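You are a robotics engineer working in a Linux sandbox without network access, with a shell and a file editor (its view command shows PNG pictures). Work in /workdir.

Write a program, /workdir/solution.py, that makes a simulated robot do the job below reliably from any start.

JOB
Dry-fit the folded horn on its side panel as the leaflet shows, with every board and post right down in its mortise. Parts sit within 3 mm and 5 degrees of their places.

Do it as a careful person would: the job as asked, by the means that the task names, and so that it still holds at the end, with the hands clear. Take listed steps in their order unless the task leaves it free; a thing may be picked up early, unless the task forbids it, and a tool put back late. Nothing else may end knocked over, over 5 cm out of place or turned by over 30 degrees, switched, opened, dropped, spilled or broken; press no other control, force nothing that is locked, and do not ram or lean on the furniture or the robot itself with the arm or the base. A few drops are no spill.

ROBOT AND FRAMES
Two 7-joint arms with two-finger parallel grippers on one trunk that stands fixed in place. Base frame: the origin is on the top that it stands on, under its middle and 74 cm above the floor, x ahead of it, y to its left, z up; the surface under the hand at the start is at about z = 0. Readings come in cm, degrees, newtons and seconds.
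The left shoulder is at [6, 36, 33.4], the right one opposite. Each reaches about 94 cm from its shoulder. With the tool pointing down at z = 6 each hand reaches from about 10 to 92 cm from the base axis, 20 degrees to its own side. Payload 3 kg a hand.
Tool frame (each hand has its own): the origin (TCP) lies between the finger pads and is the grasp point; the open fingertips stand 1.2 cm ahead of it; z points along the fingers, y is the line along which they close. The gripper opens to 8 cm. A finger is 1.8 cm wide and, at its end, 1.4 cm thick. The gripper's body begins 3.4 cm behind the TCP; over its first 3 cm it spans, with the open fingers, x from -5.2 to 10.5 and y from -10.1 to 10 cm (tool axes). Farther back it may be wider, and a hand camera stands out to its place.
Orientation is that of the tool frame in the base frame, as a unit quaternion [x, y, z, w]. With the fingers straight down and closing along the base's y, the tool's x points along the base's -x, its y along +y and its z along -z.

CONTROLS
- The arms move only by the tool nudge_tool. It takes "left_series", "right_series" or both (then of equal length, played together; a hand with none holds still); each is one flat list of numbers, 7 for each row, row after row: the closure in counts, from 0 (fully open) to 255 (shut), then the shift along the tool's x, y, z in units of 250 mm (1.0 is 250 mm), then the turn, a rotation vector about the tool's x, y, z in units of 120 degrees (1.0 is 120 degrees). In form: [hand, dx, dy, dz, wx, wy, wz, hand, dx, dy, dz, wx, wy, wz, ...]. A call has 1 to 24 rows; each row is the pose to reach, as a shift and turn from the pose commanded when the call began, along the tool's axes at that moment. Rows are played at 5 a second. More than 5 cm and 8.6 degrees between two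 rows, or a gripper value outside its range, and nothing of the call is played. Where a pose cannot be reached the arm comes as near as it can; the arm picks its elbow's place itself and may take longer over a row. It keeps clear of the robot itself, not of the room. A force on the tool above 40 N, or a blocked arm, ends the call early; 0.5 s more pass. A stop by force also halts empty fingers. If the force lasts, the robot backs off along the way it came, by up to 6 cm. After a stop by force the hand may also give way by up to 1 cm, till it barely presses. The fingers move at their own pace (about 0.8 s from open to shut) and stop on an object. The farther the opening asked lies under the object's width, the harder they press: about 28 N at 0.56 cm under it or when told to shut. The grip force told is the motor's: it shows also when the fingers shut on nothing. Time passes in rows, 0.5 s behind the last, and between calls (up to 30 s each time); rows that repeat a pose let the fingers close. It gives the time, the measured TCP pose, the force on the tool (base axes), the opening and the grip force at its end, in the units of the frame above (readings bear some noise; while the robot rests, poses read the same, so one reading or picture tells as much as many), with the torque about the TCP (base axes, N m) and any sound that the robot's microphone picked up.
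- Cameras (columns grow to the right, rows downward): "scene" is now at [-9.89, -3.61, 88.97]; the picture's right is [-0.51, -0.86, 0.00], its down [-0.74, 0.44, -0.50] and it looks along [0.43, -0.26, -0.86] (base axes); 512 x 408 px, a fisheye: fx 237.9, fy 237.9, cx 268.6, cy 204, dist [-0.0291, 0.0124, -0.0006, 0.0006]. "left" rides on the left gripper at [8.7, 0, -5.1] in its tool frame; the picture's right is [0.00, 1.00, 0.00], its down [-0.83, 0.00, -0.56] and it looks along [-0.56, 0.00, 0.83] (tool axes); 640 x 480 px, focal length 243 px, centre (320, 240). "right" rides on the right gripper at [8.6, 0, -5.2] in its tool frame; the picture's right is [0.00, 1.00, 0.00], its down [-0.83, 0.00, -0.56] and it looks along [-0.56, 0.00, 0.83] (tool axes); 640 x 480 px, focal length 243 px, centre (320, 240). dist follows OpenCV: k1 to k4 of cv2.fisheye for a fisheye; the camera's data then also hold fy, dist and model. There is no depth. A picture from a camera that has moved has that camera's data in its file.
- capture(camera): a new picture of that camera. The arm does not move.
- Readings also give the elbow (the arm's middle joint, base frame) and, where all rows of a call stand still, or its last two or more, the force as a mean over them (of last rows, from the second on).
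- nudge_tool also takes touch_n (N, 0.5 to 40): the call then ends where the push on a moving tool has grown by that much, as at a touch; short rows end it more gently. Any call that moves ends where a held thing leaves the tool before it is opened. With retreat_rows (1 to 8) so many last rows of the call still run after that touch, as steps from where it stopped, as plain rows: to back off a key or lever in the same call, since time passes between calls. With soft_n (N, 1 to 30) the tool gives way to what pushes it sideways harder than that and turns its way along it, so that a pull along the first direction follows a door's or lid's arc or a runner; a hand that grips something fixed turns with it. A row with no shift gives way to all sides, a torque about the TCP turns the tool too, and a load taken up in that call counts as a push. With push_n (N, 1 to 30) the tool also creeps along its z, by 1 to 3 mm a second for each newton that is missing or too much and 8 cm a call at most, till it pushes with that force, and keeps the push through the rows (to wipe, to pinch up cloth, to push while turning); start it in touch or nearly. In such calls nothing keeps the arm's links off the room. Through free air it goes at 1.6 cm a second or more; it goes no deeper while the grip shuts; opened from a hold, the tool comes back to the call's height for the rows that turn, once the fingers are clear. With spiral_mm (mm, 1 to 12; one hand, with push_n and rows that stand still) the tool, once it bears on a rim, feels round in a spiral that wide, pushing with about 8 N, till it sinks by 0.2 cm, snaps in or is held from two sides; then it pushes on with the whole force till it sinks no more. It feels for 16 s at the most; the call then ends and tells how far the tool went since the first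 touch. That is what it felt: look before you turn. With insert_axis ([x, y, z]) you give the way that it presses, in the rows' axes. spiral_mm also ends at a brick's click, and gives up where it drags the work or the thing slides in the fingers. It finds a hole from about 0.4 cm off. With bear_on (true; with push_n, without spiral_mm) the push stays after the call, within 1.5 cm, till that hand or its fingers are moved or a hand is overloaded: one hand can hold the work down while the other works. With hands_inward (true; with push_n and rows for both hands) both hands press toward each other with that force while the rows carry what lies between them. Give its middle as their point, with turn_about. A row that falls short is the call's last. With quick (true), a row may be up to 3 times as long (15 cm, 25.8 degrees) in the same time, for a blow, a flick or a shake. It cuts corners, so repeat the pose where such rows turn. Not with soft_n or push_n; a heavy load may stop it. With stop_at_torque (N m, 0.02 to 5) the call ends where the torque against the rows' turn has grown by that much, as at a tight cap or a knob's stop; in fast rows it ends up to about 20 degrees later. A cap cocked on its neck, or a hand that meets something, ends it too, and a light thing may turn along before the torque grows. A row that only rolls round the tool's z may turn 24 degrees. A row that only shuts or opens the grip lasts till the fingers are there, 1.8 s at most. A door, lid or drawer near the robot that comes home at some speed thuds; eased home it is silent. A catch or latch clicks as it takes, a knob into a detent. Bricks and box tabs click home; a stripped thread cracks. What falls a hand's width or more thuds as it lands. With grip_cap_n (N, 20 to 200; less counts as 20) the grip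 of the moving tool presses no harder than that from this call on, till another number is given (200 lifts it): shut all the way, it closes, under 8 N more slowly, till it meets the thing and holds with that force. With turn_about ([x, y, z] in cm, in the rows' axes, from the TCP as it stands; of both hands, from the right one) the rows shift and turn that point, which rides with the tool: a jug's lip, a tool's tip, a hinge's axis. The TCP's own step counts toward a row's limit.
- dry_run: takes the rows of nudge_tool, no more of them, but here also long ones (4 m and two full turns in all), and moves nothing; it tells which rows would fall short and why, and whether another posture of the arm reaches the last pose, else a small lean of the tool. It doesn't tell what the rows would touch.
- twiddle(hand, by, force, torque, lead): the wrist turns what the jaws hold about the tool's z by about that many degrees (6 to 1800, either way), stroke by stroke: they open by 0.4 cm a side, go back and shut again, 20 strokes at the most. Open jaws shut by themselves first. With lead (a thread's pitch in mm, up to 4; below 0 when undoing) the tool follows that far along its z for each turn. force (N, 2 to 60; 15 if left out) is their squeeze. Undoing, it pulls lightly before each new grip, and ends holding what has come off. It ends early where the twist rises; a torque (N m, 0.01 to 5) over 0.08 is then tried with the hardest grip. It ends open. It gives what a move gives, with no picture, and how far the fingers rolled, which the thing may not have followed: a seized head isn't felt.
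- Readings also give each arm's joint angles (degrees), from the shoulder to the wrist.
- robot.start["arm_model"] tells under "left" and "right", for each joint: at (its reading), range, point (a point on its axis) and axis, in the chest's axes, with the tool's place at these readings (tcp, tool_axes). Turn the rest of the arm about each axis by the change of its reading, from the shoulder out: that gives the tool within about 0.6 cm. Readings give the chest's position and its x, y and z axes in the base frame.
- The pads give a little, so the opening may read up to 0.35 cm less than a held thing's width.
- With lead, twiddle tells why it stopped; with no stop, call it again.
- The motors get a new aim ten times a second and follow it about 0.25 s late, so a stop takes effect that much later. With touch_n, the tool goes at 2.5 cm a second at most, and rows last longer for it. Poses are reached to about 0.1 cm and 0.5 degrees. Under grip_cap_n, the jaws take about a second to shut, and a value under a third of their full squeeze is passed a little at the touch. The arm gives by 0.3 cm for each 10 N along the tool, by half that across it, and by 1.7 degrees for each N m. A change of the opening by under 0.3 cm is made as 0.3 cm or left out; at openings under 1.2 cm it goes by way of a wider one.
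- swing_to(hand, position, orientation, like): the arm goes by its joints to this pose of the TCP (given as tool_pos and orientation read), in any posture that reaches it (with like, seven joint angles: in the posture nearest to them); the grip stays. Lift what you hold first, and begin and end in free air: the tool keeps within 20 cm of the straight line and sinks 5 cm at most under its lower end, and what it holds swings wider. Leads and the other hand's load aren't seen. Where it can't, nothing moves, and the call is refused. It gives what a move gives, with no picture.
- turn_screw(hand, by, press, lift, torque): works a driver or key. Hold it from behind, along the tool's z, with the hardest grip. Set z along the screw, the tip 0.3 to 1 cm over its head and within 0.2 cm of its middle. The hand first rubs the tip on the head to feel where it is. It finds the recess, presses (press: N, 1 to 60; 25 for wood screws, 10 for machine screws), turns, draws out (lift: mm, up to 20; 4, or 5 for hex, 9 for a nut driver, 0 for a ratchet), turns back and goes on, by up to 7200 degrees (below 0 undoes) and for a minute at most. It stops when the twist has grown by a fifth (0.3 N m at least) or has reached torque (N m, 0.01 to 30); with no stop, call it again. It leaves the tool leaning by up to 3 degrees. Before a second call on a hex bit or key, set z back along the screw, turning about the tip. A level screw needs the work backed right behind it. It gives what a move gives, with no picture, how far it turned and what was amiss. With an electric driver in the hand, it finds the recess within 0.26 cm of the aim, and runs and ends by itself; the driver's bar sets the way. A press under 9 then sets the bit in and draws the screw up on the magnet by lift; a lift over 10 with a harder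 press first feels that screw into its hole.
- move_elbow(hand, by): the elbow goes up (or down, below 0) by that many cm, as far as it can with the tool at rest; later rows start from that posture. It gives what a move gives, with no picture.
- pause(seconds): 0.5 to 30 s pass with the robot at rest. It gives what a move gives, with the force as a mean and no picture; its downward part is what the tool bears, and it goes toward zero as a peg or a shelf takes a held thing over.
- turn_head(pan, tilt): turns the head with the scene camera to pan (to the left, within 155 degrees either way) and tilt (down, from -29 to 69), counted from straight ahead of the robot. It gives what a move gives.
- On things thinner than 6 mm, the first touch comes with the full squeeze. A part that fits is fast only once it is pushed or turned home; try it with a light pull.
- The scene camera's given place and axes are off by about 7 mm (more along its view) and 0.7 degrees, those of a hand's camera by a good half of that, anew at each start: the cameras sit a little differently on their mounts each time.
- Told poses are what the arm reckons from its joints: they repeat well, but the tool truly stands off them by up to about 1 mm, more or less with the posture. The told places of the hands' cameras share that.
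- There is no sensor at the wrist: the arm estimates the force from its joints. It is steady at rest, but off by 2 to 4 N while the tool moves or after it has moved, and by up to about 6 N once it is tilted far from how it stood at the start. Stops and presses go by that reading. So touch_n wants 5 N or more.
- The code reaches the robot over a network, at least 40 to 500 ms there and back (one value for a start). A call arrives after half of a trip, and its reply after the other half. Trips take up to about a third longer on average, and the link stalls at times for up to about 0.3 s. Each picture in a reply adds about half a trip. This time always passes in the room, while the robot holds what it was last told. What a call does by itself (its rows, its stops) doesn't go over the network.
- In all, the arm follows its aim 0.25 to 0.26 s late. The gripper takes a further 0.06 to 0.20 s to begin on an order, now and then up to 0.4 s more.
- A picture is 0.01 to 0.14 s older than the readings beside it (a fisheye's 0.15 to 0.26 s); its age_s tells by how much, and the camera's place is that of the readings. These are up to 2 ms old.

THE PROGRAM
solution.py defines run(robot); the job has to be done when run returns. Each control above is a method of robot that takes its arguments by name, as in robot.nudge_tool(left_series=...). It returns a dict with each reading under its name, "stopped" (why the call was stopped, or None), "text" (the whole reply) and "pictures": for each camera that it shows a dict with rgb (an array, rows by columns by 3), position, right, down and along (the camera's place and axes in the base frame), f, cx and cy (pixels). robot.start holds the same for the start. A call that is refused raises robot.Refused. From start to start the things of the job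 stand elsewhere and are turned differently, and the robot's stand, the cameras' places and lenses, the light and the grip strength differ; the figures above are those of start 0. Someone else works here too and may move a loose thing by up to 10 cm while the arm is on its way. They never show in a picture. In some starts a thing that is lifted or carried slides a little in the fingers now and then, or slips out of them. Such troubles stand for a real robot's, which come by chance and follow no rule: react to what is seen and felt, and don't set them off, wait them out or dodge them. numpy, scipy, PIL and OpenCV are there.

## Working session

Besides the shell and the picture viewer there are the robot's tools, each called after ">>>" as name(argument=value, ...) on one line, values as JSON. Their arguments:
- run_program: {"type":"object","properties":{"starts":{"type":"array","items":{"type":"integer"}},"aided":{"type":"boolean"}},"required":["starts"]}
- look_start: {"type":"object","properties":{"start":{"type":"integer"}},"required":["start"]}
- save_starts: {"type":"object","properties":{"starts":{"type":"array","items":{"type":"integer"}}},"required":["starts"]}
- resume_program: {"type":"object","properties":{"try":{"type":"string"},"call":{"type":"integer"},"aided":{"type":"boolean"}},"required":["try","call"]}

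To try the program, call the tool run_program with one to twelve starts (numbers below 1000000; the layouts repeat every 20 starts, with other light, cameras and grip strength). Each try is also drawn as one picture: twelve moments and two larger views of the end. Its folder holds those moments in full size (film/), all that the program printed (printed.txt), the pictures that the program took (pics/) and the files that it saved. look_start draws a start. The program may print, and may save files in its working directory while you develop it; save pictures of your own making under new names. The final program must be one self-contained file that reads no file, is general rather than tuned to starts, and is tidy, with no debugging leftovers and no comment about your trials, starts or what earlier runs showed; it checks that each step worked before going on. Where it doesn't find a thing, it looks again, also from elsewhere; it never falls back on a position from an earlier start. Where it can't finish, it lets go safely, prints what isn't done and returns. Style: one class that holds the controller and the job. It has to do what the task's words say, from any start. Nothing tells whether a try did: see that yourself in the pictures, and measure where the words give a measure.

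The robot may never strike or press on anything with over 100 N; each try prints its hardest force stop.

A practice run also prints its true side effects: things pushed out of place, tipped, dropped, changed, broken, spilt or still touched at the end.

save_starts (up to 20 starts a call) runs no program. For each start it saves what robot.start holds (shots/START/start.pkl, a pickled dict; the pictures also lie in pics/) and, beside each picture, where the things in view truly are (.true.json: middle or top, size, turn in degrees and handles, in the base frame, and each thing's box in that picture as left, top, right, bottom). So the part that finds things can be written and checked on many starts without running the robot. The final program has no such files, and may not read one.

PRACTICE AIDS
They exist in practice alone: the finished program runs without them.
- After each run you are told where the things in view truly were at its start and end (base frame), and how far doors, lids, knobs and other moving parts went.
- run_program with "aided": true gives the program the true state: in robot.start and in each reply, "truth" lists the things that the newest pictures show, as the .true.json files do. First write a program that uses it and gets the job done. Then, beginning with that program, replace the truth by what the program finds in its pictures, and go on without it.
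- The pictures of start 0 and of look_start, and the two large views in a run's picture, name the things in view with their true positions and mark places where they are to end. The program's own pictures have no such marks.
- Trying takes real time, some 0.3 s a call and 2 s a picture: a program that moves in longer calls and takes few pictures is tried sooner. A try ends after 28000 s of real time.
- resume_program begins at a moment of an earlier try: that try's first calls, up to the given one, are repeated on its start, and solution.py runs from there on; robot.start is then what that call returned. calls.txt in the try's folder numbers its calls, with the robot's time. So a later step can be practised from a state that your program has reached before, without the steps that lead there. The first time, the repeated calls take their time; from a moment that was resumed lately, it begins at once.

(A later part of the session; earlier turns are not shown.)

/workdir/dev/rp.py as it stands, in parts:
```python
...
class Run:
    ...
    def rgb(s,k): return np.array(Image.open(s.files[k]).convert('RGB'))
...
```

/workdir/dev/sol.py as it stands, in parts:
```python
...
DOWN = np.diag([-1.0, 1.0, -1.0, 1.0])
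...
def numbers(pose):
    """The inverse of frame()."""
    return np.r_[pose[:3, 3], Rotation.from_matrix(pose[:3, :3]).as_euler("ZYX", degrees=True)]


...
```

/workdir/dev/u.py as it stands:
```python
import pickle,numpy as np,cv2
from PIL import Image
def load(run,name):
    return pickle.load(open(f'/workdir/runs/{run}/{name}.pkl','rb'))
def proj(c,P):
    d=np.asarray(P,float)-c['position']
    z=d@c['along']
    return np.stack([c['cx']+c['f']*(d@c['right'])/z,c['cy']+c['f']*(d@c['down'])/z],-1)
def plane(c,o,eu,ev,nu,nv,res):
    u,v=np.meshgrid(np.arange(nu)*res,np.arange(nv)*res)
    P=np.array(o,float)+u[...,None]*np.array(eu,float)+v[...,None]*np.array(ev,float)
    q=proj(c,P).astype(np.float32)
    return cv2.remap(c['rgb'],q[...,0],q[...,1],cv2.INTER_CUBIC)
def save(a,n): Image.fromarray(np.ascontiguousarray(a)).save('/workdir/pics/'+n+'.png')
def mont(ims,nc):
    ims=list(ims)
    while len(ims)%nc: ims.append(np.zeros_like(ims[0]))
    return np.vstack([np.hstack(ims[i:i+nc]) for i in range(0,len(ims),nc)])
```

>>> run_program(starts=[23,31,24,27,15,2], aided=true)

```text
start 23: the program ran to its end; ended at 508 s after 278 calls; force stops 0; side effects: none; picture: runs/011_start23/film.png
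truly, at the start (base frame, cm): spine board middle [39.0, 26.4, 5.0], turned 0.0 degrees; long divider middle [39.0, 19.2, 5.0], turned 0.0 degrees; medium divider middle [39.0, -33.2, 5.0], turned 0.0 degrees; short divider middle [34.0, -29.6, 5.0], turned 0.0 degrees; deflector board middle [34.0, 15.6, 5.0], turned 0.0 degrees; baffle board middle [39.0, -36.8, 5.0], turned 0.0 degrees; end board middle [39.0, 22.8, 5.0], turned 0.0 degrees; end board middle [39.0, -40.4, 5.0], turned 0.0 degrees; beech brace post middle [46.0, 15.6, 5.0], turned 90.0 degrees; beech brace post middle [46.0, -29.6, 5.0], turned 90.0 degrees; leaflet middle [63.8, -5.1, 13.3], turned -93.0 degrees; ceramic resistor middle [47.5, 41.0, 1.5], turned -90.0 degrees; red capacitor middle [47.6, 49.0, 2.5], turned -90.0 degrees; ceramic resistor middle [41.8, 41.0, 1.5], turned -90.0 degrees; yellow capacitor middle [41.9, 49.0, 2.2], turned -90.0 degrees; mortised side panel middle [39.0, -7.0, 0.8], turned -90.0 degrees
truly, at the end (base frame, cm): spine board middle [48.9, -7.0, 5.3], turned -90.0 degrees; long divider middle [37.9, -1.1, 5.3], turned 0.0 degrees; medium divider middle [41.3, -4.9, 5.3], turned 5.0 degrees; short divider middle [35.5, -10.6, 5.3], turned 5.0 degrees; deflector board middle [45.1, -17.1, 5.3], turned 45.0 degrees; baffle board middle [29.2, -2.7, 5.3], turned -90.0 degrees; end board middle [39.0, -20.9, 5.3], turned 0.0 degrees; end board middle [39.1, 6.9, 5.3], turned 0.0 degrees; beech brace post middle [42.5, 2.9, 5.3], turned 90.0 degrees; beech brace post middle [33.5, -16.0, 5.3], turned 90.0 degrees; crossover board middle [39.0, 72.0, 2.7], turned -90.0 degrees; red capacitor middle [47.6, 49.0, 2.5], turned -90.0 degrees; leaflet middle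 [63.9, 72.0, 13.3], turned -90.0 degrees; ceramic resistor middle [47.5, 41.0, 1.5], turned -90.0 degrees
solution.py:688: RuntimeWarning: Mean of empty slice.
  return found.sum() / max(len(points), 10) - 0.1 * norm(pixels - self.project(view, camera, points), axis=1).mean()
  ret = ret.dtype.type(ret / rcount)
All boards and posts are down in their mortises.

start 31: the program ran to its end; ended at 586 s after 337 calls; force stops 0; side effects: none; picture: runs/011_start31/film.png
truly, at the start (base frame, cm): spine board middle [29.0, 26.4, 5.0], turned 0.0 degrees; long divider middle [29.0, 19.2, 5.0], turned 0.0 degrees; medium divider middle [29.0, -33.2, 5.0], turned 0.0 degrees; short divider middle [24.0, -29.6, 5.0], turned 0.0 degrees; deflector board middle [24.0, 15.6, 5.0], turned 0.0 degrees; baffle board middle [29.0, -36.8, 5.0], turned 0.0 degrees; end board middle [29.0, 22.8, 5.0], turned 0.0 degrees; end board middle [29.0, -40.4, 5.0], turned 0.0 degrees; beech brace post middle [36.0, 15.6, 5.0], turned 90.0 degrees; beech brace post middle [36.0, -29.6, 5.0], turned 90.0 degrees; leaflet middle [54.4, -15.7, 13.3], turned -89.0 degrees; ceramic resistor middle [37.5, 41.0, 1.5], turned -90.0 degrees; mortised side panel middle [29.0, -7.0, 0.8], turned -90.0 degrees; red capacitor middle [37.6, 49.0, 2.5], turned -90.0 degrees; ceramic resistor middle [31.8, 41.0, 1.5], turned -90.0 degrees; yellow capacitor middle [31.9, 49.0, 2.2], turned -90.0 degrees
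truly, at the end (base frame, cm): spine board middle [38.9, -6.9, 5.3], turned 90.0 degrees; long divider middle [27.9, -1.0, 5.3], turned 0.0 degrees; medium divider middle [31.3, -4.9, 5.3], turned 5.0 degrees; short divider middle [25.6, -10.6, 5.3], turned 5.0 degrees; deflector board middle [35.2, -17.1, 5.3], turned 45.0 degrees; baffle board middle [19.2, -2.7, 5.3], turned -90.0 degrees; end board middle [29.0, 6.9, 5.3], turned 0.0 degrees; end board middle [29.0, -20.8, 5.3], turned 0.0 degrees; beech brace post middle [32.5, 2.9, 5.3], turned 91.0 degrees; beech brace post middle [23.6, -16.0, 5.3], turned 89.0 degrees; leaflet middle [53.9, 72.0, 13.3], turned -90.0 degrees; red capacitor middle [37.6, 49.0, 2.5], turned -90.0 degrees; yellow capacitor middle [31.9, 49.0, 2.2], turned -90.0 degrees; crossover board middle [29.0, 72.0, 2.7], turned -90.0 degrees; ceramic resistor middle [37.5, 41.0, 1.5], turned -90.0 degrees; ceramic resistor middle [31.8, 41.0, 1.5], turned -90.0 degrees
All boards and posts are down in their mortises.
[473s #72] STOP left travel left hand out of reach, approached as far as the arm can: row 4 (row 4: the arm would meet t
[474s #72] STOP left travel left hand out of reach, approached as far as the arm can: row 1 (row 1: the arm would meet t
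[474s #72] ASTRAY end board
[477s #72] STOP left travel left hand out of reach, approached as far as the arm can: row 1 (row 1: the arm would meet t
[480s #72] STOP left travel left hand out of reach, approached as far as the arm can: row 3 (row 3: the arm would meet t
[481s #72] STOP left travel left hand out of reach, approached as far as the arm can: row 1 (row 1: the arm would meet t

start 24: the program ran to its end; ended at 460 s after 279 calls; force stops 10, the hardest at 55 N; side effects: none; picture: runs/011_start24/film.png
truly, at the start (base frame, cm): spine board middle [39.0, 6.4, 5.0], turned 0.0 degrees; long divider middle [39.0, -0.8, 5.0], turned 0.0 degrees; medium divider middle [39.0, -53.2, 5.0], turned 0.0 degrees; short divider middle [34.0, -49.6, 5.0], turned 0.0 degrees; deflector board middle [34.0, -4.4, 5.0], turned 0.0 degrees; baffle board middle [39.0, -56.8, 5.0], turned 0.0 degrees; end board middle [39.0, 2.8, 5.0], turned 0.0 degrees; end board middle [39.0, -60.4, 5.0], turned 0.0 degrees; beech brace post middle [46.0, -4.4, 5.0], turned 90.0 degrees; beech brace post middle [46.0, -49.6, 5.0], turned 90.0 degrees; leaflet middle [63.0, -30.2, 13.3], turned -89.0 degrees; mortised side panel middle [39.0, -27.0, 0.8], turned -90.0 degrees; ceramic resistor middle [47.5, 21.0, 1.5], turned -90.0 degrees; red capacitor middle [47.6, 29.0, 2.5], turned -90.0 degrees
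truly, at the end (base frame, cm): spine board middle [48.9, -27.0, 5.3], turned 90.0 degrees; long divider middle [37.7, -16.7, 3.2], turned 2.0 degrees; medium divider middle [41.0, -20.9, 3.0], turned 4.0 degrees; short divider middle [35.2, -26.6, 2.7], turned 3.0 degrees; deflector board middle [45.1, -37.1, 5.3], turned 45.0 degrees; baffle board middle [39.0, -56.8, 5.0], turned 0.0 degrees; end board middle [39.0, 2.8, 5.0], turned 0.0 degrees; end board middle [39.0, -60.4, 5.0], turned 0.0 degrees; beech brace post middle [47.6, -7.4, 2.0], turned 27.0 degrees; beech brace post middle [42.4, -11.4, 2.4], turned 2.0 degrees; crossover board middle [39.0, 52.0, 2.7], turned -90.0 degrees; large copper coil middle [47.0, 74.0, 1.3], turned 90.0 degrees; leaflet middle [63.9, 52.0, 13.3], turned -90.0 degrees
solution.py:688: RuntimeWarning: Mean of empty slice.
  return found.sum() / max(len(points), 10) - 0.1 * norm(pixels - self.project(view, camera, points), axis=1).mean()
  ret = ret.dtype.type(ret / rcount)
Stopped: the way of the post is blocked. Not fitted: post, baffle, end board, end board.
[221s #44] ASTRAY deflector
[368s #70] SLID post [ 0.    0.    0.87 -0.    0.    0.  ]
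[376s #71] SLID post [-0.12 -0.    0.51 -0.    1.48  0.  ]
[394s #73] SLID post [-0.   -0.    1.02 -0.    0.   -0.  ]
[404s #74] SLID post [-0.   -0.    0.95 -0.    0.   -0.  ]
[411s #75] SLID post [-0.    0.    0.62 -0.    0.   -0.  ]

start 27: the program ran to its end; ended at 506 s after 328 calls; force stops 0; side effects: none; picture: runs/011_start27/film.png
truly, at the start (base frame, cm): spine board middle [34.0, 6.4, 5.0], turned 0.0 degrees; long divider middle [34.0, -0.8, 5.0], turned 0.0 degrees; medium divider middle [34.0, -53.2, 5.0], turned 0.0 degrees; short divider middle [29.0, -49.6, 5.0], turned 0.0 degrees; deflector board middle [29.0, -4.4, 5.0], turned 0.0 degrees; baffle board middle [34.0, -56.8, 5.0], turned 0.0 degrees; end board middle [34.0, 2.8, 5.0], turned 0.0 degrees; end board middle [34.0, -60.4, 5.0], turned 0.0 degrees; beech brace post middle [41.0, -4.4, 5.0], turned 90.0 degrees; beech brace post middle [41.0, -49.6, 5.0], turned 90.0 degrees; leaflet middle [59.1, -27.7, 13.3], turned -92.0 degrees; ceramic resistor middle [42.5, 21.0, 1.5], turned -90.0 degrees; ceramic resistor middle [36.8, 21.0, 1.5], turned -90.0 degrees; red capacitor middle [42.6, 29.0, 2.5], turned -90.0 degrees; mortised side panel middle [34.0, -27.0, 0.8], turned -90.0 degrees; yellow capacitor middle [36.9, 29.0, 2.2], turned -90.0 degrees
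truly, at the end (base frame, cm): spine board middle [43.9, -27.0, 5.3], turned -90.0 degrees; long divider middle [32.9, -21.0, 5.3], turned 0.0 degrees; medium divider middle [36.3, -24.9, 5.3], turned 5.0 degrees; short divider middle [30.5, -30.5, 5.3], turned 5.0 degrees; deflector board middle [40.1, -37.1, 5.3], turned 46.0 degrees; baffle board middle [34.0, -56.8, 5.0], turned 0.0 degrees; end board middle [34.0, 2.8, 5.0], turned 0.0 degrees; end board middle [34.0, -60.4, 5.0], turned 0.0 degrees; beech brace post middle [39.0, -6.3, 2.1], turned -150.0 degrees; beech brace post middle [37.5, -17.1, 5.3], turned 90.0 degrees; leaflet middle [58.8, 52.0, 13.3], turned -90.0 degrees; crossover board middle [34.0, 52.0, 2.7], turned -90.0 degrees
solution.py:688: RuntimeWarning: Mean of empty slice.
  return found.sum() / max(len(points), 10) - 0.1 * norm(pixels - self.project(view, camera, points), axis=1).mean()
  ret = ret.dtype.type(ret / rcount)
Stopped: not found standing: post. Not fitted: post, baffle, end board, end board.
[310s #59] SLID post [-0.   -0.    1.19 -0.    0.    0.  ]
[365s #65] SLID post [-0.    0.    0.84  0.    0.   -0.  ]
[383s #67] SLID post [-0.   -0.   -0.86  0.    0.   -0.  ]
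[398s #70] SLID post [-0.1   0.    0.42 -0.    1.24 -0.  ]
[407s #71] SLID post [ 0.    0.   -0.72 -0.    0.    0.  ]
[413s #71] ASTRAY post

start 15: the program ran to its end; ended at 247 s after 137 calls; force stops 0; side effects: none; picture: runs/011_start15/film.png
truly, at the start (base frame, cm): spine board middle [29.0, 11.4, 5.0], turned 0.0 degrees; long divider middle [29.0, 4.2, 5.0], turned 0.0 degrees; medium divider middle [29.0, -48.2, 5.0], turned 0.0 degrees; short divider middle [24.0, -44.6, 5.0], turned 0.0 degrees; deflector board middle [24.0, 0.6, 5.0], turned 0.0 degrees; baffle board middle [29.0, -51.8, 5.0], turned 0.0 degrees; end board middle [29.0, 7.8, 5.0], turned 0.0 degrees; end board middle [29.0, -55.4, 5.0], turned 0.0 degrees; beech brace post middle [36.0, 0.6, 5.0], turned 90.0 degrees; beech brace post middle [36.0, -44.6, 5.0], turned 90.0 degrees; leaflet middle [53.7, -24.9, 13.3], turned -89.0 degrees; ceramic resistor middle [37.5, 26.0, 1.5], turned -90.0 degrees; ceramic resistor middle [31.8, 26.0, 1.5], turned -90.0 degrees; red capacitor middle [37.6, 34.0, 2.5], turned -90.0 degrees; mortised side panel middle [29.0, -22.0, 0.8], turned -90.0 degrees; yellow capacitor middle [31.8, 34.0, 2.2], turned -90.0 degrees
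truly, at the end (base frame, cm): spine board middle [38.9, -22.0, 5.3], turned -90.0 degrees; long divider middle [29.0, 8.8, 2.6], turned -1.0 degrees; medium divider middle [29.0, -48.2, 5.0], turned 0.0 degrees; short divider middle [24.0, -44.6, 5.0], turned 0.0 degrees; deflector board middle [24.0, 0.6, 5.0], turned 0.0 degrees; baffle board middle [29.0, -51.8, 5.0], turned 0.0 degrees; end board middle [29.0, 12.4, 1.7], turned 0.0 degrees; end board middle [29.0, -55.4, 5.0], turned 0.0 degrees; beech brace post middle [36.0, 0.6, 5.0], turned 90.0 degrees; beech brace post middle [36.0, -44.6, 5.0], turned 90.0 degrees; leaflet middle [53.8, 57.0, 13.3], turned -90.0 degrees; crossover board middle [29.0, 57.0, 2.7], turned -90.0 degrees; large copper coil middle [37.0, 79.0, 1.3], turned 90.0 degrees
Stopped: not found standing: long divider. Not fitted: long divider, medium divider, short divider, deflector, post, post, baffle, end board, end board.
[135s #25] STOP left transfer stopped in row 4 (left hand): the held thing left the tool; the commanded pose is now the 
[135s #25] ASTRAY long divider

start 2: the program ran to its end; ended at 520 s after 344 calls; force stops 0; side effects: none; picture: runs/011_start2/film.png
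truly, at the start (base frame, cm): spine board middle [29.0, 16.4, 5.0], turned 0.0 degrees; long divider middle [29.0, 9.2, 5.0], turned 0.0 degrees; medium divider middle [29.0, -43.2, 5.0], turned 0.0 degrees; short divider middle [24.0, -39.6, 5.0], turned 0.0 degrees; deflector board middle [24.0, 5.6, 5.0], turned 0.0 degrees; baffle board middle [29.0, -46.8, 5.0], turned 0.0 degrees; end board middle [29.0, 12.8, 5.0], turned 0.0 degrees; end board middle [29.0, -50.4, 5.0], turned 0.0 degrees; beech brace post middle [36.0, 5.6, 5.0], turned 90.0 degrees; beech brace post middle [36.0, -39.6, 5.0], turned 90.0 degrees; leaflet middle [54.3, -14.0, 13.3], turned -90.0 degrees; ceramic resistor middle [37.5, 31.0, 1.5], turned -90.0 degrees; ceramic resistor middle [31.8, 31.0, 1.5], turned -90.0 degrees; red capacitor middle [37.6, 39.0, 2.5], turned -90.0 degrees; yellow capacitor middle [31.9, 39.0, 2.2], turned -90.0 degrees; mortised side panel middle [29.0, -17.0, 0.8], turned -90.0 degrees
truly, at the end (base frame, cm): spine board middle [38.9, -17.0, 5.3], turned 90.0 degrees; long divider middle [27.9, -11.1, 5.3], turned 0.0 degrees; medium divider middle [31.2, -14.9, 5.3], turned 5.0 degrees; short divider middle [25.5, -20.6, 5.3], turned 5.0 degrees; deflector board middle [35.1, -27.1, 5.3], turned -135.0 degrees; baffle board middle [19.1, -12.7, 5.3], turned -90.0 degrees; end board middle [29.0, 12.8, 5.0], turned 0.0 degrees; end board middle [28.9, -46.1, 1.7], turned 1.0 degrees; beech brace post middle [23.5, -26.0, 5.3], turned 91.0 degrees; beech brace post middle [32.5, -7.1, 5.3], turned 121.0 degrees; leaflet middle [53.9, 62.0, 13.3], turned -90.0 degrees; crossover board middle [29.0, 62.0, 2.7], turned -90.0 degrees; red capacitor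 middle [37.6, 39.0, 2.5], turned -90.0 degrees; yellow capacitor middle [31.9, 39.0, 2.2], turned -90.0 degrees
Stopped: not found standing: end board. Not fitted: end board, end board.
[439s #74] STOP right transfer stopped in row 4 (right hand): the held thing left the tool; the commanded pose is now th
[439s #74] ASTRAY end board
```

```bash
cd /workdir; for r in 011_start24 011_start27; do echo == $r; grep -n "" runs/$r/notes.txt | grep -A26 -m1 "plan post" | cut -c1-140 | grep -v inspect| tail -22; done; echo; grep -B9 -A3 "ASTRAY deflector" runs/011_start24/notes.txt | cut -c1-170; grep -h carry runs/011_start{23,31}/notes.txt | cut -d' ' -f4-7 | tr '\n' ';'; grep -B5 -A2 "left the tool" runs/011_start{15,2}/notes.txt -h | cut -c1-150
```

```text
== 011_start24
86:[317s #61] carry 15 rows 3.6 s
87:[317s #62]    truth [0.08 0.05 0.08] 0
88:[317s #62] in hand [ 0.01  0.01  0.   -0.   -0.04] 0.59
89:[320s #63]    truth [0.08 0.05 0.03] 0
90:[320s #63] in hand [-0.01  0.01 -0.   -0.    0.65] 0.38
91:[326s #64]    truth [0.01 0.03 0.08] 0
92:[326s #64] in hand [-0.    0.02  0.    0.    0.56] 0.28
93:[326s #64] insert 0 0 [ 0.03  0.02 -0.    0.06  0.06  0.1 ] [-3.1, -1.5, 13.7]
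95:[334s #65] plan post left (300, 0, 0, 0, 2.7)
97:[354s #67] in hand [0.09 0.04 0.08 0.01 0.03] 0.82
98:[359s #67] carry 16 rows 3.9 s
99:[359s #68]    truth [ 0.06 -0.01  0.05] 0
100:[359s #68] in hand [ 0.01 -0.01 -0.   -0.    0.02] 0.89
101:[362s #69]    truth [ 0.06 -0.03  0.07] 0
102:[362s #69] in hand [ 0.04 -0.08 -0.03 -0.    0.12] 0.57
103:[368s #70]    truth [0.07 0.07 0.07] 2
104:[368s #70] in hand [ 0.   -0.03  0.87 -0.    0.95] 0.51
105:[368s #70] SLID post [ 0.    0.    0.87 -0.    0.    0.  ]
106:[368s #70] insert 0 0 [ 0.06 -0.15  0.89  0.    0.    0.  ] [-2.2, 5.2, 16.3]
107:[376s #71]    truth [ 0.04  0.12 -0.66] 6
108:[376s #71] in hand [ 0.02 -0.03  0.51 -0.    1.48] 0.44
109:[376s #71] SLID post [-0.12 -0.    0.51 -0.    1.48  0.  ]
== 011_start27
77:[252s #49] carry 15 rows 3.6 s
78:[252s #50]    truth [ 0.05  0.09 -0.01] 0
79:[252s #50] in hand [ 0.02  0.03 -0.01  0.   -0.03] 0.73
80:[255s #51]    truth [ 0.09  0.03 -0.02] 0
81:[255s #51] in hand [ 0.    0.02 -0.01  0.    0.25] 0.41
82:[260s #52]    truth [0.09 0.01 0.06] 0
83:[260s #52] in hand [ 0.    0.03 -0.01  0.    0.73] 0.34
84:[260s #52] insert 0 0 [ 0.07  0.03  0.01  0.1   0.   -0.  ] [-3.2, -2.1, 19.5]
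86:[268s #53] plan post left (300, 0, 0, 0, 2.7)
88:[287s #55] in hand [-0.14 -0.06  0.13  0.09 -0.8 ] 0.55
89:[294s #55] carry 16 rows 4.5 s
90:[294s #56]    truth [-0.1  -0.07  0.06] 1
91:[294s #56] in hand [-0.02 -0.03  0.01 -0.    0.2 ] 0.72
92:[296s #57]    truth [-0.2  -0.07  0.14] 1
93:[296s #57] in hand [ 0.   -0.07 -0.01 -0.    0.2 ] 0.64
94:[302s #58]    truth [-0.12 -0.1   0.13] 1
95:[302s #58] in hand [ 0.01 -0.1  -0.01 -0.    0.21] 0.5
96:[302s #58] insert 0 0 [ 0.13 -0.03  0.41 -0.16 -0.37  0.18] [2.2, 4.6, 13.3]
97:[310s #59]    truth [-0.15 -0.12  0.15] 1
98:[310s #59] in hand [ 0.02 -0.09  1.19 -0.    0.17] 0.64
99:[310s #59] SLID post [-0.   -0.    1.19 -0.    0.    0.  ]
100:[310s #59] insert 0.2 0 [ 0.13 -0.1   1.58 -0.16 -0.07  0.36] [-0.4, 4.9, 11.6]

[205s #39] STOP right insert stopped in row 8 (right hand): the force on the tool changed by as much as was asked; the commanded pose now lies on the row's line, as far a
[205s #40]    truth [0.01 0.01 0.08] 0
[205s #40] in hand [ 0.01  0.01 -0.02  0.23  0.27] 0.85
[205s #40] insert 0 0 [ 0.06  0.01 -0.   -0.01 -0.12  0.22] [1.7, -0.3, -0.1]
[213s #41] inspect short divider right [-0.02  0.05  0.06  0.13  0.    0.  ] 0.87
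[213s #41] plan deflector right (0, 0, (0.0), 0, 2.7)
[217s #42] inspect deflector right [-0.23 -0.48  0.02  0.02  0.    0.  ] 0.21
[219s #43] inspect deflector right [-0.13 -0.16 -0.01 -0.11  0.    0.  ] 0.3
[221s #44] inspect deflector right [0.24 0.08 0.02 0.36 0.   0.  ] 0.21
[221s #44] ASTRAY deflector
[227s #44] STOP right travel stopped in row 14 (right hand): the arm was blocked (hand on something outside); the commanded pose is now the measured one
[229s #44] STOP right travel stopped in row 4 (right hand): the arm was blocked (hand on something outside); the commanded pose is now the measured one
[232s #44] STOP right travel stopped in row 5 (right hand): the arm was blocked (hand on something outside); the commanded pose is now the measured one
19 rows 4.7 s;13 rows 3.5 s;14 rows 3.9 s;12 rows 3.3 s;16 rows 4.1 s;11 rows 3.1 s;12 rows 3.4 s;19 rows 4.8 s;19 rows 4.6 s;18 rows 4.4 s;19 rows 4.5 s;13 rows 3.3 s;14 rows 3.5 s;13 rows 3.4 s;16 rows 4.0 s;11 rows 2.9 s;12 rows 3.2 s;19 rows 4.5 s;12 rows 3.1 s;12 rows 3.3 s;[117s #23] inspect spine left [ 0.07 -0.    0.02 -0.23  0.    0.  ] 0.91
[117s #23] plan long divider left (0, 0, (0.0), 0, 2.7)
[121s #24] inspect long divider left [0.04 0.01 0.03 0.28 0.   0.  ] 0.97
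[132s #25] in hand [-0.08  0.06  0.08 -0.43  0.08] 0.83
[135s #25] carry 13 rows 1.5 s
[135s #25] STOP left transfer stopped in row 4 (left hand): the held thing left the tool; the commanded pose is now the measured one
[135s #25] ASTRAY long divider
--
[418s #72] inspect baffle left [-0.06  0.02  0.1   0.06  0.    0.  ] 0.92
[418s #72] plan end board right (0, 0, (-0.5), 10, 1.9)
[430s #73] inspect end board right [0.01 0.01 0.03 0.02 0.   0.  ] 0.97
[437s #74] in hand [-0.03  0.03  0.03  0.08  0.29] 0.94
[439s #74] carry 20 rows 1.1 s
[439s #74] STOP right transfer stopped in row 4 (right hand): the held thing left the tool; the commanded pose is now the measured one
[439s #74] ASTRAY end board
```

```bash
cd /workdir; grep found runs/011_start24/notes.txt | cut -c1-90; grep -A16 "ASTRAY deflector" runs/011_start24/notes.txt | cut -c1-130; cd dev; python3 - <<'EOF'
from rp import *
r=Run('011_start24')
for k in range(42,52): print(k,r.log[k]['by'],r.log[k]['hand'],numbers(r.log[k]['tool']@DOWN))
ims=[cv2.resize(r.rgb(k)[::-1,::-1],(400,300),interpolation=cv2.INTER_AREA) for k in (15,16,17,42,43,45)]
save(mont(ims,3),'a')
EOF
```

```text
[31s #9] found baffle [ -0.04 -29.74  -0.8  179.96   0.     0.  ] 0.94
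[31s #9] found end board [ -0.04 -33.34  -0.83 179.92   0.     0.  ] 0.93
[31s #9] found medium divider [ -0.04 -26.15  -0.77  -0.     0.     0.  ] 0.92
[31s #9] found short divider [ -5.04 -22.55  -0.78  -0.02   0.     0.  ] 0.91
[31s #9] found post [  6.91 -22.57  -0.73  -0.     0.     0.  ] 0.81
[31s #9] found deflector [ 18.71 -19.56  -0.53  90.71   0.     0.  ] 0.41
[68s #17] found spine [ -0.04  33.42  -0.95 179.9    0.     0.  ] 0.89
[68s #17] found end board [-0.02 29.82 -0.93 -0.1   0.    0.  ] 0.88
[68s #17] found long divider [-0.03 26.21 -0.93 -0.1   0.    0.  ] 0.83
[68s #17] found post [ 6.99 22.55 -1.   -0.    0.    0.  ] 0.72
[258s #53] found deflector [-5.   22.63 -0.82 -0.18  0.    0.  ] 0.89
[221s #44] ASTRAY deflector
[227s #44] STOP right travel stopped in row 14 (right hand): the arm was blocked (hand on something outside); the commanded pose i
[229s #44] STOP right travel stopped in row 4 (right hand): the arm was blocked (hand on something outside); the commanded pose is
[232s #44] STOP right travel stopped in row 5 (right hand): the arm was blocked (hand on something outside); the commanded pose is
[258s #53] found deflector [-5.   22.63 -0.82 -0.18  0.    0.  ] 0.89
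[258s #53] plan deflector right (0, 0, (0.0), 0, 2.7)
[269s #54] inspect deflector right [ 0.06 -0.03  0.09 -0.01  0.    0.  ] 0.99
[278s #55] in hand [-0.04  0.01  0.07  0.07  0.05] 0.74
[283s #55] carry 16 rows 3.9 s
[283s #56]    truth [ 0.05 -0.07  0.02] 0
[283s #56] in hand [ 0.01 -0.01  0.02 -0.23 -0.43] 0.81
[286s #57]    truth [-0.04 -0.02  0.05] 0
[286s #57] in hand [-0.01  0.    0.02  0.   -0.28] 0.84
[292s #58]    truth [ 0.02  0.05 -0.01] 0
[292s #58] in hand [-0.01 -0.01  0.02 -0.14 -0.3 ] 0.92
[292s #58] insert 0 0 [ 0.03 -0.03 -0.01  0.27 -0.04  0.22] [-2.2, 0.3, 14.3]
[300s #59] inspect deflector right [ 0.03 -0.02  0.07  0.44  0.    0.  ] 0.92
42 inspect right [ 57.64  -46.52   19.46   90.971  25.322  -0.114]
43 inspect right [ 54.68  -46.53   19.48   90.739  15.366   0.018]
44 inspect right [ 60.73  -46.43   19.64   90.504  15.368  -0.504]
45 look_around right [ 35.93  -54.99   28.49   -0.136   9.984  -0.242]
46 look_around right [ 45.98  -51.03   27.46   -0.151  24.958  -0.151]
47 look_around right [ 36.96  -59.03   25.47    0.     15.174   0.   ]
48 look_around right [ 35.98  -27.01   28.45   -0.01   10.098  -0.116]
49 look_around right [ 45.98  -22.98   27.36    0.096  25.07   -0.096]
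50 look_around right [ 36.93  -31.04   25.38    0.133  14.932   0.133]
51 look_around left [35.99   0.92  27.97   0.04   9.87   0.464]
```

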